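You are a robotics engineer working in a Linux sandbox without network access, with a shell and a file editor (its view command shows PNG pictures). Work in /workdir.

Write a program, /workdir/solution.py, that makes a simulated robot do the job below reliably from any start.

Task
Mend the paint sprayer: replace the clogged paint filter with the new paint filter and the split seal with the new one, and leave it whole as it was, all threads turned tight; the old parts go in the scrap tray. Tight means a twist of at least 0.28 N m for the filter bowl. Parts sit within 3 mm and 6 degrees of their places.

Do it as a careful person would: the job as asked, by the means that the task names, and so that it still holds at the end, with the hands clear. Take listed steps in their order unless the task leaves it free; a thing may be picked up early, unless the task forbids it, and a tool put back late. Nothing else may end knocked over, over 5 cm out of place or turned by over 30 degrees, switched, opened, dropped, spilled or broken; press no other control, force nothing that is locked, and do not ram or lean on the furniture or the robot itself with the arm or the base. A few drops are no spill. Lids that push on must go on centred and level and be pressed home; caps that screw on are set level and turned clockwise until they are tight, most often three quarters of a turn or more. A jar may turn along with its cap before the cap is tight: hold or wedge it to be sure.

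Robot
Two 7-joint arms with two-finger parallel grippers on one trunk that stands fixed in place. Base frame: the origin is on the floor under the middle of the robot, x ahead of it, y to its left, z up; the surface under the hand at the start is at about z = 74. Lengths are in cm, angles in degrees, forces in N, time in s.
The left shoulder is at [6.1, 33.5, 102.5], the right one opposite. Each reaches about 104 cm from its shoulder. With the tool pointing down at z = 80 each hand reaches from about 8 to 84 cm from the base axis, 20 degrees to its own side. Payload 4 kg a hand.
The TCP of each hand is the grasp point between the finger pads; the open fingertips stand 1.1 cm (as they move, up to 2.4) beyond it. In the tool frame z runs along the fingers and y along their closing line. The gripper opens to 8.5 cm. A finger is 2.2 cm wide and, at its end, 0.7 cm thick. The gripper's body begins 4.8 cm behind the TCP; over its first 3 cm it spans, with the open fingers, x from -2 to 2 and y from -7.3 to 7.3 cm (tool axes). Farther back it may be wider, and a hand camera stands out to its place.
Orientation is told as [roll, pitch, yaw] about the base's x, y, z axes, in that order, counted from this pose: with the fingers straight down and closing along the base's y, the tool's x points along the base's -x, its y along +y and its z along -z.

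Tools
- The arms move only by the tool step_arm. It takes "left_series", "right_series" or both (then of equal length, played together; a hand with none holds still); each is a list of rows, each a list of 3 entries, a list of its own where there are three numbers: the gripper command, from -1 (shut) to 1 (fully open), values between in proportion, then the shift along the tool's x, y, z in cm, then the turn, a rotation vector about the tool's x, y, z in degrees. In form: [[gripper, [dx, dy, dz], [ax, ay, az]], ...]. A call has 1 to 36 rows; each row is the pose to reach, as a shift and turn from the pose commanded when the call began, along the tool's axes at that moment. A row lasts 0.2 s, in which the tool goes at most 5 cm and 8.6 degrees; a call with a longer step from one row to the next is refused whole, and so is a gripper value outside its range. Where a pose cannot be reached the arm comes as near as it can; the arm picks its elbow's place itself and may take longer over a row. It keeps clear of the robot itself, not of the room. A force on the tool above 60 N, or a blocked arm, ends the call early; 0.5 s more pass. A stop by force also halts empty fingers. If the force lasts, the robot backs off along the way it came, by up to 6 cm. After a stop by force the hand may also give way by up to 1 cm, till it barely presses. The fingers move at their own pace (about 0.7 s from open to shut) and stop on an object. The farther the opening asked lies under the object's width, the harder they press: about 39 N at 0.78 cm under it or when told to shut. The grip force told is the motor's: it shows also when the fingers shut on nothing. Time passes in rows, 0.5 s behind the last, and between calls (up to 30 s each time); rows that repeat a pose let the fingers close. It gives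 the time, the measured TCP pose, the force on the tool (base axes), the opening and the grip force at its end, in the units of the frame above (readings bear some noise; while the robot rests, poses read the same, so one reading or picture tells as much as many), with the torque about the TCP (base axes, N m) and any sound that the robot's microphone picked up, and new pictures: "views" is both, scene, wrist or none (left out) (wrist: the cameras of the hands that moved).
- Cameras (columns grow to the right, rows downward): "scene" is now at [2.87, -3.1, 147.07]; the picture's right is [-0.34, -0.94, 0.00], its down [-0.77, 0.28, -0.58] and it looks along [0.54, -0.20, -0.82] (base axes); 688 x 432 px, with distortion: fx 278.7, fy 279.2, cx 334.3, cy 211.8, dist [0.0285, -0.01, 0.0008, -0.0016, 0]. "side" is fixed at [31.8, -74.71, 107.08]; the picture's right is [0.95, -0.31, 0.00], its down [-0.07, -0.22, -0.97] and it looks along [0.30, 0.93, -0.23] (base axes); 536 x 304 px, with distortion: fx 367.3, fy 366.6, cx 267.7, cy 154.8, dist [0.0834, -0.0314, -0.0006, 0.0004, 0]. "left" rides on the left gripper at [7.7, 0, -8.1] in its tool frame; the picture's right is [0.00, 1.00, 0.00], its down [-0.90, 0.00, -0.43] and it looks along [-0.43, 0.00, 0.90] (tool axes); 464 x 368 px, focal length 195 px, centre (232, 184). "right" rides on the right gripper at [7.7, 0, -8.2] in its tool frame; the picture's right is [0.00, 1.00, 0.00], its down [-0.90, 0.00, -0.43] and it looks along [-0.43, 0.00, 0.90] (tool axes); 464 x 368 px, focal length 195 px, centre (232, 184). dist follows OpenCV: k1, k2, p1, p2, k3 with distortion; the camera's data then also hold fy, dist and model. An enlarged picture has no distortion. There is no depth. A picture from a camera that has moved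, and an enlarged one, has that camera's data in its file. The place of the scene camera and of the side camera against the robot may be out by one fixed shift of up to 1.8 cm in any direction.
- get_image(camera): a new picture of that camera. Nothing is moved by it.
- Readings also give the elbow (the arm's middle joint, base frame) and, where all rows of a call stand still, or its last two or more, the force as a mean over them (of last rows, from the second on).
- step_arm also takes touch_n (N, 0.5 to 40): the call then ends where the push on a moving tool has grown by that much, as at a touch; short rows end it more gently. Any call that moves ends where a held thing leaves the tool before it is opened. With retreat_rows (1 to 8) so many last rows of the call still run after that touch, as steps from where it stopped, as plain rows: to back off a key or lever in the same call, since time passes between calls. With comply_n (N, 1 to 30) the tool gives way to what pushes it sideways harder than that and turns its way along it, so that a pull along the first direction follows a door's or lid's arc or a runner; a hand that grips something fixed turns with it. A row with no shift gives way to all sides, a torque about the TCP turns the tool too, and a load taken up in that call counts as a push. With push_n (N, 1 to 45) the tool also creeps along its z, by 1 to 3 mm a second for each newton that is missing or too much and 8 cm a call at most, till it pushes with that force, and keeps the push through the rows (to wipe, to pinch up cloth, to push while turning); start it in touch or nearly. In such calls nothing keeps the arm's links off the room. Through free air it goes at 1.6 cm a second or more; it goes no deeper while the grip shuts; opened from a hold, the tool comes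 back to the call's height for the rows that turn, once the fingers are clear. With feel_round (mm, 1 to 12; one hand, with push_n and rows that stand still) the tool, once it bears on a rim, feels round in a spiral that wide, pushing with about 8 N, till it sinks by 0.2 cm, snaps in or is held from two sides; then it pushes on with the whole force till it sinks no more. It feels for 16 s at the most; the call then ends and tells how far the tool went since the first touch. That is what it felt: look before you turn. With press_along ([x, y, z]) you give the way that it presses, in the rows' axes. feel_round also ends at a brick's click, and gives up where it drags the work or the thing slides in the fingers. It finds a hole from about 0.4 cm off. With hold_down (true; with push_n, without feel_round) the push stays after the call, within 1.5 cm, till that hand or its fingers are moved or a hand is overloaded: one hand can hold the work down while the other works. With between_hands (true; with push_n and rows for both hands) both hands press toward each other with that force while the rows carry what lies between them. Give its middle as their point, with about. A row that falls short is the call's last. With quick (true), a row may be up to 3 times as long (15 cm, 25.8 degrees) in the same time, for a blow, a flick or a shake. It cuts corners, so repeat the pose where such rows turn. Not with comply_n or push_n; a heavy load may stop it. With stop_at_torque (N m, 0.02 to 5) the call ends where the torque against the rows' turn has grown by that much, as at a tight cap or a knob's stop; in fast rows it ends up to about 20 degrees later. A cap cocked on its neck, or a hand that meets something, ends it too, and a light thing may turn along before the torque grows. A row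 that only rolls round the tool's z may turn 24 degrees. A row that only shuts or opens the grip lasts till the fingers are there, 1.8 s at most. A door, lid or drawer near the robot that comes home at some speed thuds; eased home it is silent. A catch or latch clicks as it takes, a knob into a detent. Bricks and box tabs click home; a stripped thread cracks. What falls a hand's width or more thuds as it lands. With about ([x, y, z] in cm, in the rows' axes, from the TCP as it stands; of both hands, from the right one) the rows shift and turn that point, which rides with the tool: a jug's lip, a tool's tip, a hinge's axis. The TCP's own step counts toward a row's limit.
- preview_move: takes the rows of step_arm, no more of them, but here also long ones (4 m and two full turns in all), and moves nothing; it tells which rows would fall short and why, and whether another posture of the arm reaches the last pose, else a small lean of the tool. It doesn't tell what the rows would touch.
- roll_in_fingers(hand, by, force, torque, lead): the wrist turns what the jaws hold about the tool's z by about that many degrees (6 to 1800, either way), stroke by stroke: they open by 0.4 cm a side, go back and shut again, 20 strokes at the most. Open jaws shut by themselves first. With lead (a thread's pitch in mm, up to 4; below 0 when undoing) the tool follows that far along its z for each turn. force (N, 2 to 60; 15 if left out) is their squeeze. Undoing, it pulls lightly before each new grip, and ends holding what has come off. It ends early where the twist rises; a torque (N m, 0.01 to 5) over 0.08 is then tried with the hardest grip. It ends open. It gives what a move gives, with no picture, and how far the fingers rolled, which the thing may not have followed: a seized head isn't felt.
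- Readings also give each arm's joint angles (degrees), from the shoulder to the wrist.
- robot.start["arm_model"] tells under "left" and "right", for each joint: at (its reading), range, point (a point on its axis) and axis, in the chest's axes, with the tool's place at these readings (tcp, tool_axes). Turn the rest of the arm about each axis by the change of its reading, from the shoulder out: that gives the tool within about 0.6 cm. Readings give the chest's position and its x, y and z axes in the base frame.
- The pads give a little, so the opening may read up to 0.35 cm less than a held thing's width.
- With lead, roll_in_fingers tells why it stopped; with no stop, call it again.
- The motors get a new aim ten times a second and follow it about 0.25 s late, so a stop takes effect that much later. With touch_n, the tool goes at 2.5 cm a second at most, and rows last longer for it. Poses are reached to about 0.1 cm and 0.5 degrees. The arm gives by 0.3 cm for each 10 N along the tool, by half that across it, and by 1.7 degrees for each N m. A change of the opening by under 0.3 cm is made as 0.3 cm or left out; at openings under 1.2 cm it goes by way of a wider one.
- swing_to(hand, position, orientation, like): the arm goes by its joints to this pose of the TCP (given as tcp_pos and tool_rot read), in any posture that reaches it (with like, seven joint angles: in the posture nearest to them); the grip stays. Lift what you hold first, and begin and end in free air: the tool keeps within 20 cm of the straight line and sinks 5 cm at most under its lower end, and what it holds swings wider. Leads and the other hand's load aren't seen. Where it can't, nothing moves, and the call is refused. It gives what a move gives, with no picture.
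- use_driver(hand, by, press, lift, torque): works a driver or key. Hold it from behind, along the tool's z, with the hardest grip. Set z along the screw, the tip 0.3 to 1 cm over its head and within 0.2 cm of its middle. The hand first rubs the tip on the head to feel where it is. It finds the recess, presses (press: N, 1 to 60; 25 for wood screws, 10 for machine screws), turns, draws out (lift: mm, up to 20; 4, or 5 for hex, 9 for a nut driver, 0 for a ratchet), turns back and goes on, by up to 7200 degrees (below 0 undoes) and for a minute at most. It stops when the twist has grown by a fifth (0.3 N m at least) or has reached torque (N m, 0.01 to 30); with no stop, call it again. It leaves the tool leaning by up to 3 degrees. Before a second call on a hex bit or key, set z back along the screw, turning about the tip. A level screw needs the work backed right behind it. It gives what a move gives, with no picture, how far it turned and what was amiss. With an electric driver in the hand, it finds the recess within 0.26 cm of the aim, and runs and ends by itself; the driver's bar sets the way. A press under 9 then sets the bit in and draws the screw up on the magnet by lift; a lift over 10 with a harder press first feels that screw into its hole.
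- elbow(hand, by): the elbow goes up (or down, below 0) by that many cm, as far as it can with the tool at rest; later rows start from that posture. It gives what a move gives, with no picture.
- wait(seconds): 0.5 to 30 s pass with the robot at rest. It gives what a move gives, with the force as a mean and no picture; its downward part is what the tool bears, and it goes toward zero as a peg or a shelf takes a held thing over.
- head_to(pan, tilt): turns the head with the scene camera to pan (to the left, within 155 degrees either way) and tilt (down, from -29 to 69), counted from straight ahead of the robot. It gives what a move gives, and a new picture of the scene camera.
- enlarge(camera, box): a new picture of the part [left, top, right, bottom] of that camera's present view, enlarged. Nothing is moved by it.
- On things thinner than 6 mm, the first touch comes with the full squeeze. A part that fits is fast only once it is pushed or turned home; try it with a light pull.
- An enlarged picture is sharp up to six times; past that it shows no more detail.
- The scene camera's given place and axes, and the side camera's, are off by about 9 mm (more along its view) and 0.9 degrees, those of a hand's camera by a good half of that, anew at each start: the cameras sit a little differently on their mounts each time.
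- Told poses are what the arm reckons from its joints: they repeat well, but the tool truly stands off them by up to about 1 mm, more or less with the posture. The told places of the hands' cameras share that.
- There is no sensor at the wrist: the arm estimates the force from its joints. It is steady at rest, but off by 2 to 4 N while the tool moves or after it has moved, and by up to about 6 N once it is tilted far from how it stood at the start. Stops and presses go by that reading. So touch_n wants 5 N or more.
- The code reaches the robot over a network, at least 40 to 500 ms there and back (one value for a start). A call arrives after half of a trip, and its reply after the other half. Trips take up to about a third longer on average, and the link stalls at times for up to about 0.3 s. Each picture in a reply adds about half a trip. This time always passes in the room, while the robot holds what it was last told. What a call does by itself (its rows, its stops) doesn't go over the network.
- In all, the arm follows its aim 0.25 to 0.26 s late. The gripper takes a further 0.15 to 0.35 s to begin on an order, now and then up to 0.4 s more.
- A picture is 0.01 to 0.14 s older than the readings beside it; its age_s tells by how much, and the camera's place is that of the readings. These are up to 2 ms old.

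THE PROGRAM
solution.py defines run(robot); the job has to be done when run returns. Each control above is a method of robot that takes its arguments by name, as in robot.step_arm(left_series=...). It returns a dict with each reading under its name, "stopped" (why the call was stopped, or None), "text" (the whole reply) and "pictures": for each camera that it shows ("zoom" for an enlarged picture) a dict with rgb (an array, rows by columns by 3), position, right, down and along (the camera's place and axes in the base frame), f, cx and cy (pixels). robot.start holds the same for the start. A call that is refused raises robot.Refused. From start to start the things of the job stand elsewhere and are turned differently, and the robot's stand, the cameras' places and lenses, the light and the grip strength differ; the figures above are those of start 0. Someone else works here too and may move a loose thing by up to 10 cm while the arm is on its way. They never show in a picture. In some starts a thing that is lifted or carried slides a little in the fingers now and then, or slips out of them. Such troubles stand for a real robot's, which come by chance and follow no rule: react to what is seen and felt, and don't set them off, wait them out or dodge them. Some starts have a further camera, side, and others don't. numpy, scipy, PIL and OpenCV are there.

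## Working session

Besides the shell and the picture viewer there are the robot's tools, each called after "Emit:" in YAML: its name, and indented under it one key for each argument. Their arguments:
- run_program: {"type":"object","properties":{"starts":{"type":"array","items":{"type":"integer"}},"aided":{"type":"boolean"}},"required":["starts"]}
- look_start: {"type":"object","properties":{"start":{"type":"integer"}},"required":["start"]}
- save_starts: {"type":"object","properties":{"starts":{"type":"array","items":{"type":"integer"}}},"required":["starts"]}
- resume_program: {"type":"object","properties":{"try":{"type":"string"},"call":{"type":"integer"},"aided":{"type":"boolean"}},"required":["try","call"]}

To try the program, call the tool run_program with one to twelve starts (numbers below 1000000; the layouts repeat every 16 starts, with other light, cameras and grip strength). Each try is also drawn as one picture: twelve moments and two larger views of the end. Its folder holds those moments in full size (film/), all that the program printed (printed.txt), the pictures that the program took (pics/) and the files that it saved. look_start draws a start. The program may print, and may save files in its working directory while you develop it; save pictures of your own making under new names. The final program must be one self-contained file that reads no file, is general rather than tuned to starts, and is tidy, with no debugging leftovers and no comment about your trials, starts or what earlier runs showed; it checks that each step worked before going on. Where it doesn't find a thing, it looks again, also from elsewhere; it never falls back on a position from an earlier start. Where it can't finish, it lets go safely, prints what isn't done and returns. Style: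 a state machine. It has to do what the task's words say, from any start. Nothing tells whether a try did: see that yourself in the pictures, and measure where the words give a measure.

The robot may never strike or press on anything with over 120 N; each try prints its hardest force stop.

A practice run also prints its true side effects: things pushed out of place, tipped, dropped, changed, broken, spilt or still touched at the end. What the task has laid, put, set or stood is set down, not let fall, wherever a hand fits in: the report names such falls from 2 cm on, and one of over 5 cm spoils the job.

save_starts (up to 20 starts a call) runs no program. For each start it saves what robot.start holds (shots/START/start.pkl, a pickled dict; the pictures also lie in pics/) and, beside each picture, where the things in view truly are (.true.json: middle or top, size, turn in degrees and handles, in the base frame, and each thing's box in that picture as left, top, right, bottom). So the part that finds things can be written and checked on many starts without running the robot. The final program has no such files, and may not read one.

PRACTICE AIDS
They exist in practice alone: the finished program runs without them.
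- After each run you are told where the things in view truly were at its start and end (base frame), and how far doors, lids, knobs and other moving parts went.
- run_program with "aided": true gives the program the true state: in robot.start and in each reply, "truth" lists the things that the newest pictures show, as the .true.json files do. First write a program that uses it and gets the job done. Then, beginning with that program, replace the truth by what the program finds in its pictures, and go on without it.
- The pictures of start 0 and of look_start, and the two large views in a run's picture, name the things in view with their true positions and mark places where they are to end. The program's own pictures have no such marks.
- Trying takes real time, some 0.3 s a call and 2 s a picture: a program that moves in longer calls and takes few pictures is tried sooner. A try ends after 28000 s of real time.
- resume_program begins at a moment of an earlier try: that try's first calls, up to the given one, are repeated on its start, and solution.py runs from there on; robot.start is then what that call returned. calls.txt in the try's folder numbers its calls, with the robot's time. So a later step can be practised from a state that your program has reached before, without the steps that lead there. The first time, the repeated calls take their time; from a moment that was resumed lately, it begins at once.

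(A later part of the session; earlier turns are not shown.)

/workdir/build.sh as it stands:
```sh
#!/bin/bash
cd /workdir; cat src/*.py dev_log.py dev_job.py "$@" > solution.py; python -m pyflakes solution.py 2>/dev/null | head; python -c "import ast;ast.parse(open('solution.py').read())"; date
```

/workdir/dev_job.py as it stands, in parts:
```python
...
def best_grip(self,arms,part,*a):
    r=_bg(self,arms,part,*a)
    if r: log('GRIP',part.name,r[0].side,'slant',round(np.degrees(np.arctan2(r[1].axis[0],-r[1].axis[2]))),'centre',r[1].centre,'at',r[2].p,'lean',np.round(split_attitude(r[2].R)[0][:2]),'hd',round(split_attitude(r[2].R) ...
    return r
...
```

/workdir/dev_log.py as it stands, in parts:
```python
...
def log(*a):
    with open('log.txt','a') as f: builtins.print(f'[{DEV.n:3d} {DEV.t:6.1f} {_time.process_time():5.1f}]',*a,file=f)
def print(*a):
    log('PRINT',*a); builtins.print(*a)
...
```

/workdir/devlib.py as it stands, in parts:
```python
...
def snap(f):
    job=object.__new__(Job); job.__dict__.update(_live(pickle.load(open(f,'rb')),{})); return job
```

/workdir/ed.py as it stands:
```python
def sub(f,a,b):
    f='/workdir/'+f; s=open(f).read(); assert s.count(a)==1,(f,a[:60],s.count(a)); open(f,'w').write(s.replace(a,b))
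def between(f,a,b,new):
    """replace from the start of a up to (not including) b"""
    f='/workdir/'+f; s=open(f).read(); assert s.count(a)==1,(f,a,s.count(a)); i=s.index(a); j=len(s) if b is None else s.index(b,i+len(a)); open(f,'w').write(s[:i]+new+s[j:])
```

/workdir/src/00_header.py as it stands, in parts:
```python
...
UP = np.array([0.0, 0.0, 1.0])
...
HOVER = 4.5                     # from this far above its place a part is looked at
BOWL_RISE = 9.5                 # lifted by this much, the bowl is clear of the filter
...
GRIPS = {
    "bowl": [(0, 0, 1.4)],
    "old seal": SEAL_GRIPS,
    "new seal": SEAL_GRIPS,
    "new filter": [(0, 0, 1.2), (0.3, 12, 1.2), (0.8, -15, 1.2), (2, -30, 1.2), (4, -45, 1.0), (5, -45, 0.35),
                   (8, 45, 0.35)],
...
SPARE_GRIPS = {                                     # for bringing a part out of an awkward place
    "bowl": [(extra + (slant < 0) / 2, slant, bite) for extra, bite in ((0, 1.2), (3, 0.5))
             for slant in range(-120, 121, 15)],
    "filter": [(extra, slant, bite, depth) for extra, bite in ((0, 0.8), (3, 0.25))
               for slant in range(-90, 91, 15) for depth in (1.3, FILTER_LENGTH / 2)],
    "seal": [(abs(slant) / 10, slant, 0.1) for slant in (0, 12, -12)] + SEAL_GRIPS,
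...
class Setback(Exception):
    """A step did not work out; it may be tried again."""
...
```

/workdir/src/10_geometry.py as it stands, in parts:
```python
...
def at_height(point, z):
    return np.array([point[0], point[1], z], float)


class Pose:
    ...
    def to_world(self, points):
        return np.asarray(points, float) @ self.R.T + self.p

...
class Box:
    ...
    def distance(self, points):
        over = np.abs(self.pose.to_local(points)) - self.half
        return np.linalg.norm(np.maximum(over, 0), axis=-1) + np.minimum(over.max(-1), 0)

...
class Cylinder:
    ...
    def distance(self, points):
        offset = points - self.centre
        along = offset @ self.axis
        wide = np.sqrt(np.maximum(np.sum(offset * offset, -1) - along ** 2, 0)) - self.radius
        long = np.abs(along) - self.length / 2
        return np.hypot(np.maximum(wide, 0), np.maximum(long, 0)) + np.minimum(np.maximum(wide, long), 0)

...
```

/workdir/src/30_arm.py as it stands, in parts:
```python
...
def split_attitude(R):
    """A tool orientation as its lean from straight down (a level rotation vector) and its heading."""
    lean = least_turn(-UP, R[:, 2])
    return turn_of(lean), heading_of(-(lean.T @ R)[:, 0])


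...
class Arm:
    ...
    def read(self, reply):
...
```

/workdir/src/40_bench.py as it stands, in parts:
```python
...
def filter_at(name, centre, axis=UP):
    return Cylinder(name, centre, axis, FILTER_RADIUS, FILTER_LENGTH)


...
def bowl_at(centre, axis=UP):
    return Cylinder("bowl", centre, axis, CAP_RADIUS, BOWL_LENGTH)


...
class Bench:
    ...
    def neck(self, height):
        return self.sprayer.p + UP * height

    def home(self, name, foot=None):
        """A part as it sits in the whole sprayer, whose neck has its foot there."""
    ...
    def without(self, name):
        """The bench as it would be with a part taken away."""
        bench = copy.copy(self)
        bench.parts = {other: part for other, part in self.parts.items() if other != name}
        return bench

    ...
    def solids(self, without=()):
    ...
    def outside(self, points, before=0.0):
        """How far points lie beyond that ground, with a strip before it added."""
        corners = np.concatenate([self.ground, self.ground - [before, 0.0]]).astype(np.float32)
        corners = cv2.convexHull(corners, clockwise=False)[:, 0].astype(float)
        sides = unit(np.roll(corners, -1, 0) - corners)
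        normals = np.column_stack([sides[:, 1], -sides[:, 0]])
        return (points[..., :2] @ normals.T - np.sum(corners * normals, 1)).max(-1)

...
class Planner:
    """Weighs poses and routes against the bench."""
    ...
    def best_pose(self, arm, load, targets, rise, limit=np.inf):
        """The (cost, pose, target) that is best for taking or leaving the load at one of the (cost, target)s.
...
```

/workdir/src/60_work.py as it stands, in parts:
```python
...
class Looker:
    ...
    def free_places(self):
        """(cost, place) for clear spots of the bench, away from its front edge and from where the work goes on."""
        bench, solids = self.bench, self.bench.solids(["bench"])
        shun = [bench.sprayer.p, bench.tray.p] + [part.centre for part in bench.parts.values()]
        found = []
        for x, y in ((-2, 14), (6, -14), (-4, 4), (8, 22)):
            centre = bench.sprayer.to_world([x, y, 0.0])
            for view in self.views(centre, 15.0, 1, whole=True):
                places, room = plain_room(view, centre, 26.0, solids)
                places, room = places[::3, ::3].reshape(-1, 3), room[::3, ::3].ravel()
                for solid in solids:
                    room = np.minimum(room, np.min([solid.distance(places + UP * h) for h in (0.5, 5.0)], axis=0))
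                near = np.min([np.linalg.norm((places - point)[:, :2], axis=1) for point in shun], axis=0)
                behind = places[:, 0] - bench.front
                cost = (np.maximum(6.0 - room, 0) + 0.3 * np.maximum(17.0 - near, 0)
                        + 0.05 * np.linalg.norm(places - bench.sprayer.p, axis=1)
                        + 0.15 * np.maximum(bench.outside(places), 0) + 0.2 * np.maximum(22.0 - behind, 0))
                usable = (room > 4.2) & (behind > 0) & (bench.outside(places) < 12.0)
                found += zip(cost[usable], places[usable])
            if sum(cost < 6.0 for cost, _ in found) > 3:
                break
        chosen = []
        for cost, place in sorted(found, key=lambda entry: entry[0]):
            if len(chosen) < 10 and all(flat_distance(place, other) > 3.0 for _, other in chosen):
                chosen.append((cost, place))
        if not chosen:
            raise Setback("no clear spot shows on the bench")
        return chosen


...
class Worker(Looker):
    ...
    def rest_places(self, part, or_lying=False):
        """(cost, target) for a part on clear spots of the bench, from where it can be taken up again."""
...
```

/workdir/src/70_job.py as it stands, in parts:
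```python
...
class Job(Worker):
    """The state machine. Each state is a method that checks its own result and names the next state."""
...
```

```bash
cd /workdir && ls runs | tail -60 | tr '\n' ' '; ls runs/031_start145/snap* runs/031_start137/snap* | tr '\n' ' '
cat > t30.py <<'E'
exec(open('devlib.py').read())
def F(g): return None if g is None else (g[0].side,'slant',round(np.degrees(np.arctan2(g[1].axis[0],-g[1].axis[2]))),np.round(g[1].centre,2).tolist(),np.round(split_attitude(g[2].R)[0]).tolist(),round(split_attitude(g[2].R)[1]))
def fake_places(job):
    b=job.bench; out=[]
    for x in np.arange(48,74,4.):
        for y in np.arange(-30,40,4.):
            p=np.array([x,y,74.]); room=min(min(s.distance(p+UP*h) for h in (.5,5)) for s in b.solids(['bench']))
            if room>4.5 and b.outside(p)<10: out.append((0.05*np.linalg.norm(p-b.sprayer.p)+max(6-room,0)+0.2*max(22-(x-b.front),0),p))
    return sorted(out,key=lambda e:e[0])[:10]
Job.free_places=fake_places
j=snap(glob.glob('runs/031_start145/snap*put_on*')[0]); b=j.bench
print(b.sprayer.p,b.parts['bowl'].centre,b.front)
b.parts['bowl']=bowl_at([76.6,2.5,79.4]); t0=time.time()
print(F(j.planner.best_grip(j.arms,b.parts['bowl'],GRIPS['bowl'],[(0,b.home('bowl',b.neck(.8)))],(HOVER,BOWL_RISE))),time.time()-t0)
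T=j.rest_places(b.parts['bowl'],True); print(len(T),time.time()-t0)
g=j.planner.best_grip(j.arms,b.parts['bowl'],SPARE_GRIPS['bowl'],T,(HOVER,HOVER)); print(F(g),time.time()-t0)
if g: c,pose,t=j.planner.best_pose(g[0],g[1],T,HOVER); print(c,t.centre,t.axis)
j=snap(glob.glob('runs/031_start137/snap*fit_filter*')[0]); b=j.bench
print(b.sprayer.p,b.block.p,b.block.R[:,0],b.parts['bowl'].centre,b.parts['new filter'].centre)
b.parts['bowl']=bowl_at([69.3,4.9,79.4])
b.parts['new filter']=filter_at('new filter',at_height(b.block.to_world([3.4,0,0]),76.4),b.block.R[:,1]); t0=time.time()
task=j.arms,b.parts['new filter'],GRIPS['new filter'],[(0,b.home('new filter'))],(HOVER,HOVER)
print(F(j.planner.best_grip(*task)),F(Planner(b.without('bowl')).best_grip(*task)),time.time()-t0)
T=j.rest_places(b.parts['new filter'],True); print(len(T),time.time()-t0)
g=j.planner.best_grip(j.arms,b.parts['new filter'],SPARE_GRIPS['filter'],T,(HOVER,HOVER)); print(F(g),time.time()-t0)
if g: c,pose,t=j.planner.best_pose(g[0],g[1],T,HOVER); print(c,t.centre,t.axis)
E
python t30.py
```

```text
032_start13 032_start139 032_start147 032_start2001 032_start23 032_start6 034_start141 035_start0 035_start1 035_start10 035_start11 035_start12 035_start13 035_start2 035_start3 035_start4 035_start5 035_start7 035_start8 036_start0 036_start1 036_start10 036_start11 036_start12 036_start13 036_start2 036_start3 036_start4 036_start5 036_start7 036_start8 037_start12 038_start2 039_start0 039_start1 039_start11 039_start14 039_start2 039_start3 039_start5 039_start9 040_start0 041_start1 042_start3 043_start2 044_start208 044_start209 044_start210 044_start211 044_start212 044_start213 044_start214 044_start215 044_start216 044_start217 044_start218 044_start219 045_start215 046_start215 047_start215 runs/031_start137/snap_122_fit_seal.pkl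 runs/031_start137/snap_154_fit_filter.pkl runs/031_start137/snap_186_put_on_bowl.pkl runs/031_start137/snap_212_inspect.pkl runs/031_start137/snap_32_chart.pkl runs/031_start137/snap_47_find_part.pkl runs/031_start137/snap_51_take_off_bowl.pkl runs/031_start137/snap_6_calibrate.pkl runs/031_start137/snap_78_scrap_filter.pkl runs/031_start137/snap_99_scrap_seal.pkl runs/031_start145/snap_106_scrap_seal.pkl runs/031_start145/snap_133_find_part.pkl runs/031_start145/snap_137_fit_seal.pkl runs/031_start145/snap_168_fit_filter.pkl runs/031_start145/snap_192_put_on_bowl.pkl runs/031_start145/snap_223_inspect.pkl runs/031_start145/snap_32_chart.pkl runs/031_start145/snap_47_find_part.pkl runs/031_start145/snap_51_take_off_bowl.pkl runs/031_start145/snap_6_calibrate.pkl runs/031_start145/snap_79_scrap_filter.pkl [58.93  4.87 74.  ] [52.6  28.83 79.4 ] 44.37250611915779
None 0.01928234100341797
32 1.843996286392212
('right', 'slant', 45, [-2.9, 0.0, 3.83], [-12.0, -43.0, 0.0], 165) 3.8120741844177246
3.4250072993913974 [68.   6.  79.4] [0. 0. 1.]
[59.   4.9 74. ] [66.51 -7.47 74.  ] [ 1. -0.  0.] [69.47  4.91 79.4 ] [ 77.89 -10.77  77.6 ]
('right', 'slant', -45, [1.63, 0.0, 3.72], [45.0, -0.0, 0.0], -90) ('left', 'slant', -45, [1.63, 0.0, 3.72], [-45.0, 0.0, 0.0], 90) 0.21223163604736328
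32 5.730952262878418
('right', 'slant', -45, [1.63, 0.0, 3.82], [45.0, -0.0, 0.0], -90) 6.825971603393555
2.373611738709493 [ 64.  -18.   77.6] [0. 0. 1.]
```

```bash
cd /workdir && for d in runs/031_start*; do echo $d $(grep -h 'HOVER bowl' $d/log.txt | head -1 | cut -c1-150); done; for d in runs/035_start* ; do echo $d $(grep -h 'HOVER bowl' $d/log.txt | head -1 | cut -c1-150); done
```

```text
runs/031_start136 [ 67 262.9 8.0] HOVER bowl [69.41 30.25 79.4 ] [ 0. -0. 1.] lean [1. 0.] hd -90 posture [ 8.6 69.8 -99.6 11.7] risk 5.0 open 4.89
runs/031_start137 [ 69 280.8 8.3] HOVER bowl [69.45 4.91 79.4 ] [ 0. -0. 1.] lean [-0. -1.] hd 105 posture [ 3.2 80.2 47.1 10.3] risk 0.0 open 4.93
runs/031_start138 [ 68 251.8 9.0] HOVER bowl [52.62 29.03 79.4 ] [-0. 0. 1.] lean [1. 1.] hd -90 posture [ 24.7 48.6 -108. 14. ] risk 5.0 open 5.0
runs/031_start139 [ 70 260.2 8.0] HOVER bowl [52.68 33.93 79.4 ] [-0. 0. 1.] lean [0. 0.] hd -90 posture [ 25.3 47.6 -101. 13.9] risk 4.9 open 4.91
runs/031_start140 [ 69 256.5 9.5] HOVER bowl [51.46 24.01 79.4 ] [-0. -0. 1.] lean [-1. -1.] hd -90 posture [ 26. 45.7 -113.5 13.1] risk 5.1 open 5.02
runs/031_start141
runs/031_start142 [ 71 264.5 9.1] HOVER bowl [51.38 28.96 79.4 ] [ 0. -0. 1.] lean [1. 1.] hd -90 posture [ 25.5 48.1 -108.6 14. ] risk 5.1 open 4.92
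runs/031_start143 [ 73 271.6 9.1] HOVER bowl [57.52 28.83 79.4 ] [-0. -0. 1.] lean [-0. -1.] hd -90 posture [ 20.6 51.6 -104.9 12.1] risk 5.3 open 4.93
runs/031_start144 [ 67 261.5 9.8] HOVER bowl [51.45 28.98 79.4 ] [-0. -0. 1.] lean [0. 1.] hd -90 posture [ 25.6 47.6 -107.9 13.5] risk 4.9 open 5.0
runs/031_start145 [ 70 257.0 9.2] HOVER bowl [52.59 28.88 79.4 ] [-0. 0. 1.] lean [ 0. -0.] hd -90 posture [ 25.1 46.9 -107.9 13.7] risk 5.1 open 4.88
runs/031_start146 [ 66 266.8 8.9] HOVER bowl [62.27 35.25 79.4 ] [-0. 0. 1.] lean [ 0. -0.] hd -90 posture [ 15.6 59. -96.8 11.7] risk 4.4 open 4.93
runs/031_start147
runs/035_start0
runs/035_start1
runs/035_start10
runs/035_start11
runs/035_start12
runs/035_start13
runs/035_start2
runs/035_start3
runs/035_start4
runs/035_start5
runs/035_start7
runs/035_start8
```

```bash
cd /workdir && ls runs/044_start208 runs/044_start208/film | head -40; ls runs/031_start145/pics | head -30
```

```text
runs/044_start208:
calls.txt
film
film.png
pics
printed.txt
solution.py

runs/044_start208/film:
00_0s.png
01_16s.png
02_35s.png
03_55s.png
04_75s.png
05_94s.png
06_237s.png
07_300s.png
08_356s.png
09_418s.png
10_507s.png
11_693s.png
000_left.json
000_left.png
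000_right.json
000_right.png
000_scene.json
000_scene.png
000_side.json
000_side.png
001_right.json
001_right.png
002_left.json
002_left.png
006_scene.json
006_scene.png
007_zoom.json
007_zoom.png
009_zoom.json
009_zoom.png
012_zoom.json
012_zoom.png
014_zoom.json
014_zoom.png
017_zoom.json
017_zoom.png
019_zoom.json
019_zoom.png
022_zoom.json
022_zoom.png
028_zoom.json
028_zoom.png
```

View /workdir/runs/044_start209/film.png

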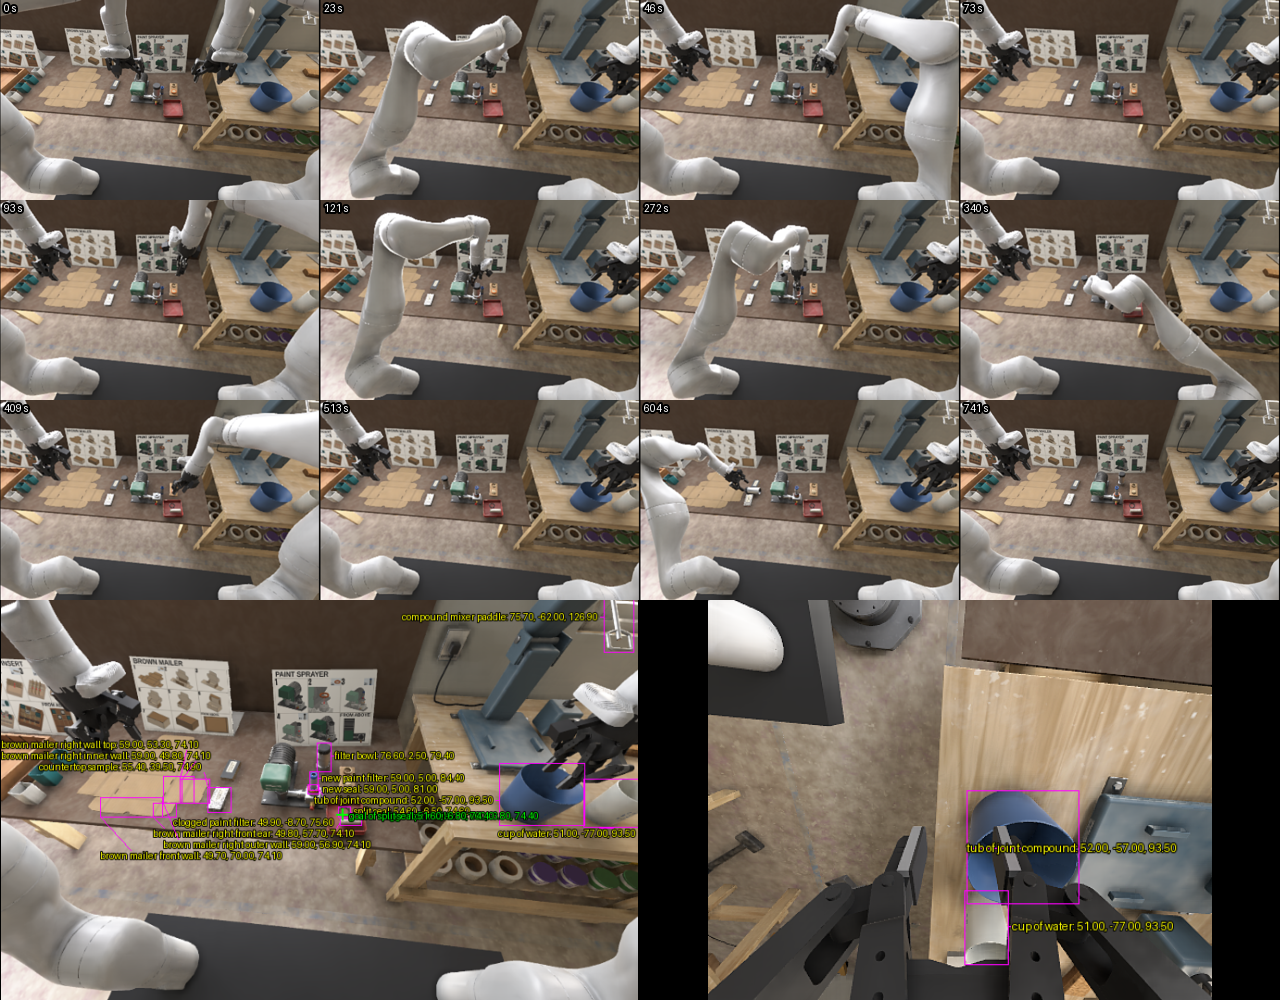

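```bash
cd /workdir && python - <<'E'
from ed import *
sub('src/60_work.py','''                        + 0.05 * np.linalg.norm(places - bench.sprayer.p, axis=1)
                        + 0.15 * np.maximum(bench.outside(places), 0) + 0.2 * np.maximum(22.0 - behind, 0))
                usable = (room > 4.2) & (behind > 0) & (bench.outside(places) < 12.0)''','''                        + 0.12 * np.linalg.norm(places - bench.sprayer.p, axis=1)
                        + 0.15 * np.maximum(bench.outside(places), 0) + 0.4 * np.maximum(20.0 - behind, 0))
                usable = (room > 3.8) & (behind > 0) & (bench.outside(places) < 12.0)''')
sub('src/60_work.py','if sum(cost < 6.0 for cost, _ in found) > 3:','if sum(cost < 7.0 for cost, _ in found) > 3:')
sub('src/60_work.py','''            raise Setback("no clear spot shows on the bench")
''','''            raise Setback("no clear spot shows on the bench")
        log('places',[(round(float(c),1),p[:2].round().tolist()) for c,p in chosen])
''')
E
./build.sh
```

```text
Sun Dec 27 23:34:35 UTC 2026
```

Emit:
run_program:
  starts: [0,1,2,3,4,5,6,7,8,10,12,13]
  aided: true

```text
start 0: the program ran to its end; ended at 698 s after 203 calls; force stops 0; side effects: none; picture: runs/048_start0/film.png
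truly, at the start (base frame, cm): new seal middle [66.5, -7.5, 76.6], turned 180.0 degrees; new paint filter middle [60.7, -2.3, 77.6], turned 95.0 degrees; filter bowl middle [59.0, 5.0, 84.6], turned -90.0 degrees; scrap tray top [50.8, -17.5, 74.4], turned -93.0 degrees; scrap tray middle [50.8, -17.5, 75.5], turned -93.0 degrees; tub of joint compound middle [52.0, -57.0, 93.5], turned -76.0 degrees
truly, at the end (base frame, cm): new seal middle [59.0, 5.0, 81.0], turned -150.0 degrees; new paint filter middle [59.0, 5.0, 84.4], turned 111.0 degrees; filter bowl middle [59.0, 5.0, 84.6], turned -70.0 degrees; clogged paint filter middle [51.8, -19.1, 75.6], turned -4.0 degrees; split seal middle [47.7, -17.2, 74.6], turned -60.0 degrees; scrap tray top [50.8, -17.5, 74.4], turned -93.0 degrees; tub of joint compound middle [52.0, -57.0, 93.5], turned -76.0 degrees; cup of water middle [51.0, -77.0, 93.5], turned -86.0 degrees; countertop sample middle [55.0, 39.5, 74.9], turned 3.0 degrees; brown mailer right front ear middle [49.8, 57.7, 74.1], turned to -0.0 degrees (shut 90.0, open 0.0); brown mailer right inner wall middle [59.0, 49.8, 74.1], turned to 0.0 degrees (shut 90.0, open 0.0); brown mailer right wall top middle [59.0, 53.3, 74.1], turned to 0.0 degrees (shut 90.0, open 0.0); brown mailer right outer wall middle [59.0, 56.9, 74.1], turned to 0.0 degrees (shut 90.0, open 0.0); brown mailer front wall middle [49.7, 70.0, 74.1], turned to 0.0 degrees (shut 90.0, open 0.0)
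truly, parts that move: brown mailer right front ear turns from 90 (shut) to 0 (open) degrees: -0 at the start, -0 to -0 on the way, -0 at the end; brown mailer right inner wall turns from 90 (shut) to 0 (open) degrees: 0 at the start, 0 to 0 on the way, 0 at the end; brown mailer right wall top turns from 90 (shut) to 0 (open) degrees: 0 at the start, 0 to 0 on the way, 0 at the end; brown mailer right outer wall turns from 90 (shut) to 0 (open) degrees: 0 at the start, 0 to 0 on the way, 0 at the end; brown mailer front wall turns from 90 (shut) to 0 (open) degrees: 0 at the start, 0 to 0 on the way, 0 at the end
The sprayer is mended.

start 1: the program ran to its end; ended at 702 s after 222 calls; force stops 0; side effects: none; picture: runs/048_start1/film.png
truly, at the start (base frame, cm): new seal middle [66.5, -7.5, 76.6], turned 180.0 degrees; new paint filter middle [65.7, 1.5, 77.6], turned -12.0 degrees; filter bowl middle [59.0, 5.0, 84.6], turned -90.0 degrees; scrap tray top [51.6, -6.8, 74.4], turned -175.0 degrees; scrap tray middle [51.6, -6.8, 75.5], turned -175.0 degrees; countertop sample middle [55.0, 39.5, 74.9], turned 3.0 degrees
truly, at the end (base frame, cm): new seal middle [59.0, 5.0, 81.0], turned -165.0 degrees; new paint filter middle [59.0, 5.0, 84.4], turned 3.0 degrees; filter bowl middle [59.0, 5.0, 84.6], turned -178.0 degrees; clogged paint filter middle [49.9, -8.6, 75.6], turned -174.0 degrees; split seal middle [54.6, -6.4, 74.6], turned 120.0 degrees; scrap tray top [51.6, -6.8, 74.4], turned -175.0 degrees; tub of joint compound middle [52.0, -57.0, 93.5], turned -76.0 degrees; cup of water middle [51.0, -77.0, 93.5], turned -86.0 degrees; countertop sample middle [55.0, 39.5, 74.9], turned 3.0 degrees; brown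 mailer right front ear middle [49.8, 57.7, 74.1], turned to -0.0 degrees (shut 90.0, open 0.0); compound mixer paddle middle [75.7, -62.0, 126.9], turned to -0.0 degrees (shut 0.0, open 360.0); brown mailer right inner wall middle [59.0, 49.8, 74.1], turned to 0.0 degrees (shut 90.0, open 0.0); brown mailer right wall top middle [59.0, 53.3, 74.1], turned to 0.0 degrees (shut 90.0, open 0.0); brown mailer right outer wall middle [59.0, 56.9, 74.1], turned to 0.0 degrees (shut 90.0, open 0.0); brown mailer front wall middle [49.7, 70.0, 74.1], turned to 0.0 degrees (shut 90.0, open 0.0)
truly, parts that move: compound mixer paddle turns from 0 (shut) to 360 (open) degrees: -0 at the start, -0 to -0 on the way, -0 at the end; brown mailer right front ear turns from 90 (shut) to 0 (open) degrees: -0 at the start, -0 to -0 on the way, -0 at the end; brown mailer right inner wall turns from 90 (shut) to 0 (open) degrees: 0 at the start, 0 to 0 on the way, 0 at the end; brown mailer right wall top turns from 90 (shut) to 0 (open) degrees: 0 at the start, 0 to 0 on the way, 0 at the end; brown mailer right outer wall turns from 90 (shut) to 0 (open) degrees: 0 at the start, 0 to 0 on the way, 0 at the end; brown mailer front wall turns from 90 (shut) to 0 (open) degrees: 0 at the start, 0 to 0 on the way, 0 at the end; brown mailer right back ear turns from 90 (shut) to 0 (open) degrees: 0 at the start, 0 to 0 on the way, 0 at the end
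The sprayer is mended.

start 2: the program ran to its end; ended at 664 s after 216 calls; force stops 0; side effects: none; picture: runs/048_start2/film.png
truly, at the start (base frame, cm): new seal middle [66.5, -2.5, 76.6], turned 180.0 degrees; new paint filter middle [75.7, -11.0, 77.6], turned -57.0 degrees; filter bowl middle [59.0, 10.0, 84.6], turned -90.0 degrees; scrap tray top [71.1, 11.4, 74.4], turned 90.0 degrees
truly, at the end (base frame, cm): new seal middle [59.0, 10.0, 81.0], turned -180.0 degrees; new paint filter middle [59.0, 10.0, 84.4], turned -27.0 degrees; filter bowl middle [59.0, 10.0, 84.6], turned -86.0 degrees; clogged paint filter middle [69.7, 12.9, 75.6], turned -178.0 degrees; split seal middle [73.9, 10.3, 74.6], turned 0.0 degrees; scrap tray top [71.1, 11.3, 74.4], turned 90.0 degrees; tub of joint compound middle [52.0, -52.0, 93.5], turned -76.0 degrees; cup of water middle [51.0, -72.0, 93.5], turned -86.0 degrees; compound mixer paddle middle [75.7, -57.0, 126.9], turned to -0.0 degrees (shut 0.0, open 360.0); countertop sample middle [55.0, 44.5, 74.9], turned 3.0 degrees; brown mailer right front ear middle [49.8, 62.7, 74.1], turned to -0.0 degrees (shut 90.0, open 0.0); brown mailer right inner wall middle [59.0, 54.8, 74.1], turned to 0.0 degrees (shut 90.0, open 0.0); brown mailer right wall top middle [59.0, 58.3, 74.1], turned to 0.0 degrees (shut 90.0, open 0.0); brown mailer right outer wall middle [59.0, 61.9, 74.1], turned to 0.0 degrees (shut 90.0, open 0.0)
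truly, parts that move: compound mixer paddle turns from 0 (shut) to 360 (open) degrees: -0 at the start, -0 to -0 on the way, -0 at the end; brown mailer right front ear turns from 90 (shut) to 0 (open) degrees: -0 at the start, -0 to -0 on the way, -0 at the end; brown mailer right inner wall turns from 90 (shut) to 0 (open) degrees: 0 at the start, 0 to 0 on the way, 0 at the end; brown mailer right wall top turns from 90 (shut) to 0 (open) degrees: 0 at the start, 0 to 0 on the way, 0 at the end; brown mailer right outer wall turns from 90 (shut) to 0 (open) degrees: 0 at the start, 0 to 0 on the way, 0 at the end; brown mailer right back ear turns from 90 (shut) to 0 (open) degrees: 0 at the start, 0 to 0 on the way, 0 at the end; brown mailer right lid wing turns from 90 (shut) to 0 (open) degrees: 0 at the start, 0 to 0 on the way, 0 at the end
The sprayer is mended.

start 3: the program ran to its end; ended at 731 s after 246 calls; force stops 0; side effects: none; picture: runs/048_start3/film.png
truly, at the start (base frame, cm): new seal middle [66.5, -12.5, 76.6], turned 180.0 degrees; new paint filter middle [75.6, -0.6, 77.6], turned 28.0 degrees; filter bowl middle [59.0, 0.0, 84.6], turned -90.0 degrees; scrap tray top [61.3, -25.3, 74.4], turned -122.0 degrees; scrap tray middle [61.3, -25.3, 75.5], turned -122.0 degrees; countertop sample middle [55.0, 34.5, 74.9], turned 3.0 degrees
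truly, at the end (base frame, cm): new seal middle [59.0, 0.0, 81.0], turned -179.0 degrees; new paint filter middle [59.0, 0.0, 84.4], turned 14.0 degrees; filter bowl middle [59.0, 0.0, 84.6], turned -130.0 degrees; clogged paint filter middle [63.1, -25.3, 75.6], turned -121.0 degrees; split seal middle [59.6, -27.9, 74.6], turned -180.0 degrees; scrap tray top [61.3, -25.3, 74.4], turned -122.0 degrees; tub of joint compound middle [52.0, -62.0, 93.5], turned -76.0 degrees; brown mailer right front ear middle [49.8, 52.7, 74.1], turned to -0.0 degrees (shut 90.0, open 0.0); countertop sample middle [55.0, 34.5, 74.9], turned 3.0 degrees; brown mailer right inner wall middle [59.0, 44.8, 74.1], turned to 0.0 degrees (shut 90.0, open 0.0); brown mailer right wall top middle [59.0, 48.3, 74.1], turned to 0.0 degrees (shut 90.0, open 0.0); brown mailer right outer wall middle [59.0, 51.9, 74.1], turned to 0.0 degrees (shut 90.0, open 0.0); cup of water middle [51.0, -82.0, 93.5], turned -86.0 degrees; brown mailer front wall middle [49.7, 65.0, 74.1], turned to 0.0 degrees (shut 90.0, open 0.0); brown mailer middle [59.0, 65.0, 74.1], turned -90.0 degrees
truly, parts that move: brown mailer right front ear turns from 90 (shut) to 0 (open) degrees: -0 at the start, -0 to -0 on the way, -0 at the end; brown mailer right inner wall turns from 90 (shut) to 0 (open) degrees: 0 at the start, 0 to 0 on the way, 0 at the end; brown mailer right wall top turns from 90 (shut) to 0 (open) degrees: 0 at the start, 0 to 0 on the way, 0 at the end; brown mailer right outer wall turns from 90 (shut) to 0 (open) degrees: 0 at the start, 0 to 0 on the way, 0 at the end; brown mailer front wall turns from 90 (shut) to 0 (open) degrees: 0 at the start, 0 to 0 on the way, 0 at the end
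put_on_bowl: the left hand was stopped: stopped in row 5 (left hand): the held thing left the tool; the commanded pose is now the measured one
The sprayer is mended.

start 4: the program ran to its end; ended at 684 s after 204 calls; force stops 0; side effects: none; picture: runs/048_start4/film.png
truly, at the start (base frame, cm): new seal middle [66.5, -7.5, 76.6], turned 180.0 degrees; new paint filter middle [72.0, 1.2, 75.2], turned 1.0 degrees; filter bowl middle [59.0, 5.0, 84.6], turned -90.0 degrees; scrap tray top [52.1, -17.2, 74.4], turned -82.0 degrees; scrap tray middle [52.1, -17.2, 75.5], turned -82.0 degrees; tub of joint compound middle [52.0, -57.0, 93.5], turned -76.0 degrees
truly, at the end (base frame, cm): 
truly, parts that move: brown mailer right front ear turns from 90 (shut) to 0 (open) degrees: -0 at the start, -0 to -0 on the way, -0 at the end; brown mailer right inner wall turns from 90 (shut) to 0 (open) degrees: 0 at the start, 0 to 0 on the way, 0 at the end; brown mailer right wall top turns from 90 (shut) to 0 (open) degrees: 0 at the start, 0 to 0 on the way, 0 at the end; brown mailer right outer wall turns from 90 (shut) to 0 (open) degrees: 0 at the start, 0 to 0 on the way, 0 at the end; brown mailer front wall turns from 90 (shut) to 0 (open) degrees: 0 at the start, 0 to 0 on the way, 0 at the end; brown mailer right back ear turns from 90 (shut) to 0 (open) degrees: 0 at the start, 0 to 0 on the way, 0 at the end
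The sprayer is mended.

start 5: the program ran to its end; ended at 766 s after 251 calls; force stops 0; side effects: none; picture: runs/048_start5/film.png
truly, at the start (base frame, cm): new seal middle [66.5, -12.5, 76.6], turned -180.0 degrees; new paint filter middle [51.5, 1.6, 77.6], turned -99.0 degrees; filter bowl middle [59.0, 0.0, 84.6], turned -90.0 degrees; scrap tray top [53.2, -11.6, 74.4], turned -98.0 degrees; countertop sample middle [55.0, 34.5, 74.9], turned 3.0 degrees; scrap tray middle [53.2, -11.6, 75.5], turned -98.0 degrees
truly, at the end (base frame, cm): new seal middle [59.0, 0.0, 81.0], turned -180.0 degrees; new paint filter middle [59.0, 0.0, 84.4], turned -129.0 degrees; filter bowl middle [59.0, 0.0, 84.6], turned -94.0 degrees; clogged paint filter middle [54.7, -13.7, 75.6], turned 82.0 degrees; split seal middle [53.5, -8.8, 74.6], turned -105.0 degrees; scrap tray top [53.2, -11.7, 74.4], turned -98.0 degrees; tub of joint compound middle [52.0, -62.0, 93.5], turned -76.0 degrees; brown mailer right front ear middle [49.7, 52.8, 74.1], turned to -0.0 degrees (shut 90.0, open 0.0); countertop sample middle [55.0, 34.5, 74.9], turned 3.0 degrees; brown mailer right inner wall middle [59.0, 44.8, 74.1], turned to 0.0 degrees (shut 90.0, open 0.0); brown mailer right wall top middle [59.0, 48.3, 74.1], turned to 0.0 degrees (shut 90.0, open 0.0); brown mailer right outer wall middle [59.0, 51.9, 74.1], turned to 0.0 degrees (shut 90.0, open 0.0); cup of water middle [51.0, -82.0, 93.5], turned -86.0 degrees; brown mailer front wall middle [49.6, 65.0, 74.1], turned to 0.0 degrees (shut 90.0, open 0.0); compound mixer paddle middle [75.8, -67.0, 126.9], turned to -0.0 degrees (shut 0.0, open 360.0); brown mailer middle [59.0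, 65.0, 74.1], turned -90.0 degrees
truly, parts that move: compound mixer paddle turns from 0 (shut) to 360 (open) degrees: -0 at the start, -0 to -0 on the way, -0 at the end; brown mailer right front ear turns from 90 (shut) to 0 (open) degrees: -0 at the start, -0 to -0 on the way, -0 at the end; brown mailer right inner wall turns from 90 (shut) to 0 (open) degrees: 0 at the start, 0 to 0 on the way, 0 at the end; brown mailer right wall top turns from 90 (shut) to 0 (open) degrees: 0 at the start, 0 to 0 on the way, 0 at the end; brown mailer right outer wall turns from 90 (shut) to 0 (open) degrees: 0 at the start, 0 to 0 on the way, 0 at the end; brown mailer front wall turns from 90 (shut) to 0 (open) degrees: 0 at the start, 0 to 0 on the way, 0 at the end; brown mailer right back ear turns from 90 (shut) to 0 (open) degrees: 0 at the start, 0 to 0 on the way, 0 at the end; brown mailer right lid wing turns from 90 (shut) to 0 (open) degrees: 0 at the start, 0 to 0 on the way, 0 at the end
put_on_bowl: the left hand was stopped: stopped in row 3 (left hand): the held thing left the tool; the commanded pose is now the measured one
The sprayer is mended.

start 6: the program ran to its end; ended at 664 s after 213 calls; force stops 0; side effects: none; picture: runs/048_start6/film.png
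truly, at the start (base frame, cm): new seal middle [66.5, -7.5, 76.6], turned 180.0 degrees; new paint filter middle [80.3, -13.0, 77.6], turned -85.0 degrees; filter bowl middle [59.0, 5.0, 84.6], turned -90.0 degrees; scrap tray top [52.3, -10.0, 74.4], turned -84.0 degrees; scrap tray middle [52.3, -10.0, 75.5], turned -84.0 degrees; tub of joint compound middle [52.0, -57.0, 93.5], turned -76.0 degrees
truly, at the end (base frame, cm): new seal middle [59.0, 5.0, 81.0], turned -166.0 degrees; new paint filter middle [59.0, 5.0, 84.4], turned -69.0 degrees; filter bowl middle [59.0, 5.0, 84.6], turned -69.0 degrees; clogged paint filter middle [50.7, -11.8, 75.6], turned -174.0 degrees; split seal middle [55.0, -9.7, 74.6], turned 150.0 degrees; scrap tray top [52.3, -10.0, 74.4], turned -84.0 degrees; tub of joint compound middle [52.0, -57.0, 93.5], turned -76.0 degrees; cup of water middle [51.0, -77.0, 93.5], turned -86.0 degrees; countertop sample middle [55.0, 39.5, 74.9], turned 3.0 degrees; brown mailer right front ear middle [49.8, 57.7, 74.1], turned to -0.0 degrees (shut 90.0, open 0.0); brown mailer right inner wall middle [59.0, 49.8, 74.1], turned to 0.0 degrees (shut 90.0, open 0.0); brown mailer right wall top middle [59.0, 53.3, 74.1], turned to 0.0 degrees (shut 90.0, open 0.0); brown mailer right outer wall middle [59.0, 56.9, 74.1], turned to 0.0 degrees (shut 90.0, open 0.0); brown mailer front wall middle [49.7, 70.0, 74.1], turned to 0.0 degrees (shut 90.0, open 0.0)
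truly, parts that move: brown mailer right front ear turns from 90 (shut) to 0 (open) degrees: -0 at the start, -0 to -0 on the way, -0 at the end; brown mailer right inner wall turns from 90 (shut) to 0 (open) degrees: 0 at the start, 0 to 0 on the way, 0 at the end; brown mailer right wall top turns from 90 (shut) to 0 (open) degrees: 0 at the start, 0 to 0 on the way, 0 at the end; brown mailer right outer wall turns from 90 (shut) to 0 (open) degrees: 0 at the start, 0 to 0 on the way, 0 at the end; brown mailer front wall turns from 90 (shut) to 0 (open) degrees: 0 at the start, 0 to 0 on the way, 0 at the end; brown mailer right back ear turns from 90 (shut) to 0 (open) degrees: 0 at the start, 0 to 0 on the way, 0 at the end
The sprayer is mended.

start 7: the program ran to its end; ended at 665 s after 209 calls; force stops 0; side effects: none; picture: runs/048_start7/film.png
truly, at the start (base frame, cm): new seal middle [66.5, 12.5, 76.6], turned 180.0 degrees; new paint filter middle [56.6, 32.3, 78.4], turned -32.0 degrees; filter bowl middle [59.0, 25.0, 84.6], turned -90.0 degrees; scrap tray top [53.7, 9.0, 74.4], turned -122.0 degrees; scrap tray middle [53.7, 9.0, 75.5], turned -122.0 degrees; tub of joint compound middle [52.0, -37.0, 93.5], turned -76.0 degrees; countertop sample middle [55.0, 59.5, 74.9], turned 3.0 degrees
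truly, at the end (base frame, cm): new seal middle [59.0, 25.0, 81.0], turned -179.0 degrees; new paint filter middle [59.0, 25.0, 84.4], turned -62.0 degrees; filter bowl middle [59.0, 25.0, 84.6], turned -130.0 degrees; clogged paint filter middle [54.1, 6.9, 75.6], turned -31.0 degrees; split seal middle [51.2, 10.4, 74.6], turned 0.0 degrees; scrap tray top [53.7, 9.0, 74.4], turned -122.0 degrees; tub of joint compound middle [52.0, -37.0, 93.5], turned -76.0 degrees; cup of water middle [51.0, -57.0, 93.5], turned -86.0 degrees; countertop sample middle [55.0, 59.5, 74.9], turned 3.0 degrees
truly, parts that move: brown mailer right inner wall turns from 90 (shut) to 0 (open) degrees: 0 at the start, 0 to 0 on the way, 0 at the end; brown mailer right wall top turns from 90 (shut) to 0 (open) degrees: 0 at the start, 0 to 0 on the way, 0 at the end
The sprayer is mended.

start 8: the program ran to its end; ended at 657 s after 219 calls; force stops 0; side effects: none; picture: runs/048_start8/film.png
truly, at the start (base frame, cm): new seal middle [66.5, -7.5, 76.6], turned 180.0 degrees; new paint filter middle [75.9, -10.2, 78.8], turned -151.0 degrees; filter bowl middle [59.0, 5.0, 84.6], turned -90.0 degrees; scrap tray top [53.9, -11.3, 74.4], turned -109.0 degrees; scrap tray middle [53.9, -11.3, 75.5], turned -109.0 degrees; tub of joint compound middle [52.0, -57.0, 93.5], turned -76.0 degrees
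truly, at the end (base frame, cm): new seal middle [59.0, 4.9, 81.0], turned -166.0 degrees; new paint filter middle [59.0, 4.9, 84.4], turned -136.0 degrees; filter bowl middle [59.0, 5.0, 84.6], turned -116.0 degrees; clogged paint filter middle [52.3, -12.4, 75.6], turned -19.0 degrees; split seal middle [56.6, -12.3, 74.6], turned -75.0 degrees; scrap tray top [53.9, -11.3, 74.4], turned -109.0 degrees; tub of joint compound middle [52.0, -57.0, 93.5], turned -76.0 degrees; cup of water middle [51.0, -77.0, 93.5], turned -86.0 degrees; countertop sample middle [55.0, 39.5, 74.9], turned 3.0 degrees; brown mailer right front ear middle [49.8, 57.7, 74.1], turned to -0.0 degrees (shut 90.0, open 0.0); compound mixer paddle middle [75.7, -62.0, 126.9], turned to -0.0 degrees (shut 0.0, open 360.0); brown mailer right inner wall middle [59.0, 49.8, 74.1], turned to 0.0 degrees (shut 90.0, open 0.0); brown mailer right wall top middle [59.0, 53.3, 74.1], turned to 0.0 degrees (shut 90.0, open 0.0); brown mailer right outer wall middle [59.0, 56.9, 74.1], turned to 0.0 degrees (shut 90.0, open 0.0); brown mailer front wall middle [49.7, 70.0, 74.1], turned to 0.0 degrees (shut 90.0, open 0.0)
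truly, parts that move: compound mixer paddle turns from 0 (shut) to 360 (open) degrees: -0 at the start, -0 to -0 on the way, -0 at the end; brown mailer right front ear turns from 90 (shut) to 0 (open) degrees: -0 at the start, -0 to -0 on the way, -0 at the end; brown mailer right inner wall turns from 90 (shut) to 0 (open) degrees: 0 at the start, 0 to 0 on the way, 0 at the end; brown mailer right wall top turns from 90 (shut) to 0 (open) degrees: 0 at the start, 0 to 0 on the way, 0 at the end; brown mailer right outer wall turns from 90 (shut) to 0 (open) degrees: 0 at the start, 0 to 0 on the way, 0 at the end; brown mailer front wall turns from 90 (shut) to 0 (open) degrees: 0 at the start, 0 to 0 on the way, 0 at the end
The sprayer is mended.

start 10: the program ran to its end; ended at 690 s after 214 calls; force stops 0; side effects: none; picture: runs/048_start10/film.png
truly, at the start (base frame, cm): new seal middle [66.5, -7.5, 76.6], turned 180.0 degrees; new paint filter middle [75.4, 2.0, 77.6], turned 89.0 degrees; filter bowl middle [59.0, 5.0, 84.6], turned -90.0 degrees; scrap tray top [51.6, -17.0, 74.4], turned -93.0 degrees; scrap tray middle [51.6, -17.0, 75.5], turned -93.0 degrees; tub of joint compound middle [52.0, -57.0, 93.5], turned -76.0 degrees
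truly, at the end (base frame, cm): new seal middle [59.0, 5.0, 81.0], turned -148.0 degrees; new paint filter middle [59.0, 4.9, 84.4], turned 106.0 degrees; filter bowl middle [59.0, 5.0, 84.6], turned -114.0 degrees; clogged paint filter middle [52.7, -18.8, 75.6], turned -4.0 degrees; split seal middle [48.5, -16.9, 74.6], turned -90.0 degrees; scrap tray top [51.6, -17.0, 74.4], turned -93.0 degrees; tub of joint compound middle [52.0, -57.0, 93.5], turned -76.0 degrees; cup of water middle [51.0, -77.0, 93.5], turned -86.0 degrees; countertop sample middle [55.0, 39.5, 74.9], turned 3.0 degrees; brown mailer right front ear middle [49.8, 57.7, 74.1], turned to -0.0 degrees (shut 90.0, open 0.0); brown mailer right inner wall middle [59.0, 49.8, 74.1], turned to 0.0 degrees (shut 90.0, open 0.0); brown mailer right wall top middle [59.0, 53.3, 74.1], turned to 0.0 degrees (shut 90.0, open 0.0); brown mailer right outer wall middle [59.0, 56.9, 74.1], turned to 0.0 degrees (shut 90.0, open 0.0); brown mailer front wall middle [49.7, 70.0, 74.1], turned to 0.0 degrees (shut 90.0, open 0.0)
truly, parts that move: brown mailer right front ear turns from 90 (shut) to 0 (open) degrees: -0 at the start, -0 to -0 on the way, -0 at the end; brown mailer right inner wall turns from 90 (shut) to 0 (open) degrees: 0 at the start, 0 to 0 on the way, 0 at the end; brown mailer right wall top turns from 90 (shut) to 0 (open) degrees: 0 at the start, 0 to 0 on the way, 0 at the end; brown mailer right outer wall turns from 90 (shut) to 0 (open) degrees: 0 at the start, 0 to 0 on the way, 0 at the end; brown mailer front wall turns from 90 (shut) to 0 (open) degrees: 0 at the start, 0 to 0 on the way, 0 at the end
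The sprayer is mended.

start 12: the program ran to its end; ended at 647 s after 220 calls; force stops 0; side effects: none; picture: runs/048_start12/film.png
truly, at the start (base frame, cm): new seal middle [66.5, -12.5, 76.6], turned 180.0 degrees; new paint filter middle [66.0, 4.1, 77.6], turned -125.0 degrees; filter bowl middle [59.0, 0.0, 84.6], turned -90.0 degrees; scrap tray top [52.1, -20.4, 74.4], turned -78.0 degrees; scrap tray middle [52.1, -20.4, 75.5], turned -78.0 degrees; countertop sample middle [55.0, 34.5, 74.9], turned 3.0 degrees
truly, at the end (base frame, cm): new seal middle [59.0, 0.0, 81.0], turned -162.0 degrees; new paint filter middle [59.0, -0.1, 84.4], turned -124.0 degrees; filter bowl middle [59.0, 0.0, 84.6], turned -85.0 degrees; clogged paint filter middle [53.2, -22.0, 75.6], turned -167.0 degrees; split seal middle [49.1, -21.1, 74.6], turned -150.0 degrees; scrap tray top [52.1, -20.4, 74.4], turned -78.0 degrees; tub of joint compound middle [52.0, -62.0, 93.5], turned -76.0 degrees; brown mailer right front ear middle [49.8, 52.7, 74.1], turned to -0.0 degrees (shut 90.0, open 0.0); countertop sample middle [55.0, 34.5, 74.9], turned 3.0 degrees; brown mailer right inner wall middle [59.0, 44.8, 74.1], turned to 0.0 degrees (shut 90.0, open 0.0); brown mailer right wall top middle [59.0, 48.3, 74.1], turned to 0.0 degrees (shut 90.0, open 0.0); brown mailer right outer wall middle [59.0, 51.9, 74.1], turned to 0.0 degrees (shut 90.0, open 0.0); cup of water middle [51.0, -82.0, 93.5], turned -86.0 degrees; brown mailer front wall middle [49.7, 65.0, 74.1], turned to 0.0 degrees (shut 90.0, open 0.0); compound mixer paddle middle [75.7, -67.0, 126.9], turned to -0.0 degrees (shut 0.0, open 360.0); brown mailer middle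 [59.0, 65.0, 74.1], turned -90.0 degrees
truly, parts that move: compound mixer paddle turns from 0 (shut) to 360 (open) degrees: -0 at the start, -0 to -0 on the way, -0 at the end; brown mailer right front ear turns from 90 (shut) to 0 (open) degrees: -0 at the start, -0 to -0 on the way, -0 at the end; brown mailer right inner wall turns from 90 (shut) to 0 (open) degrees: 0 at the start, 0 to 0 on the way, 0 at the end; brown mailer right wall top turns from 90 (shut) to 0 (open) degrees: 0 at the start, 0 to 0 on the way, 0 at the end; brown mailer right outer wall turns from 90 (shut) to 0 (open) degrees: 0 at the start, 0 to 0 on the way, 0 at the end; brown mailer front wall turns from 90 (shut) to 0 (open) degrees: 0 at the start, 0 to 0 on the way, 0 at the end; brown mailer right back ear turns from 90 (shut) to 0 (open) degrees: 0 at the start, 0 to 0 on the way, 0 at the end; brown mailer right lid wing turns from 90 (shut) to 0 (open) degrees: 0 at the start, 0 to 0 on the way, 0 at the end
The sprayer is mended.

start 13: the program ran to its end; ended at 671 s after 215 calls; force stops 0; side effects: none; picture: runs/048_start13/film.png
truly, at the start (base frame, cm): new seal middle [71.5, -2.5, 76.6], turned 180.0 degrees; new paint filter middle [71.7, -11.1, 77.6], turned 119.0 degrees; filter bowl middle [64.0, 10.0, 84.6], turned -90.0 degrees; scrap tray top [58.0, -11.3, 74.4], turned -110.0 degrees
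truly, at the end (base frame, cm): new seal middle [64.0, 10.0, 81.0], turned 150.0 degrees; new paint filter middle [64.0, 10.0, 84.4], turned 134.0 degrees; filter bowl middle [64.0, 10.0, 84.6], turned -89.0 degrees; clogged paint filter middle [56.2, -12.5, 75.6], turned -19.0 degrees; split seal middle [60.8, -12.4, 74.6], turned -105.0 degrees; scrap tray top [58.1, -11.4, 74.4], turned -110.0 degrees; tub of joint compound middle [57.0, -52.0, 93.5], turned -76.0 degrees; cup of water middle [56.0, -72.0, 93.5], turned -86.0 degrees; countertop sample middle [60.0, 44.5, 74.9], turned 3.0 degrees; brown mailer right front ear middle [54.8, 62.7, 74.1], turned to -0.0 degrees (shut 90.0, open 0.0); compound mixer paddle middle [80.7, -57.0, 126.9], turned to -0.0 degrees (shut 0.0, open 360.0); brown mailer right inner wall middle [64.0, 54.8, 74.1], turned to 0.0 degrees (shut 90.0, open 0.0); brown mailer right wall top middle [64.0, 58.3, 74.1], turned to 0.0 degrees (shut 90.0, open 0.0)
truly, parts that move: compound mixer paddle turns from 0 (shut) to 360 (open) degrees: -0 at the start, -0 to -0 on the way, -0 at the end; brown mailer right front ear turns from 90 (shut) to 0 (open) degrees: -0 at the start, -0 to -0 on the way, -0 at the end; brown mailer right inner wall turns from 90 (shut) to 0 (open) degrees: 0 at the start, 0 to 0 on the way, 0 at the end; brown mailer right wall top turns from 90 (shut) to 0 (open) degrees: 0 at the start, 0 to 0 on the way, 0 at the end; brown mailer right outer wall turns from 90 (shut) to 0 (open) degrees: 0 at the start, 0 to 0 on the way, 0 at the end; brown mailer right back ear turns from 90 (shut) to 0 (open) degrees: 0 at the start, 0 to 0 on the way, 0 at the end; brown mailer right lid wing turns from 90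 (shut) to 0 (open) degrees: 0 at the start, 0 to 0 on the way, 0 at the end; brown mailer back wall turns from 90 (shut) to 0 (open) degrees: -0 at the start, -0 to -0 on the way, -0 at the end
The sprayer is mended.
```

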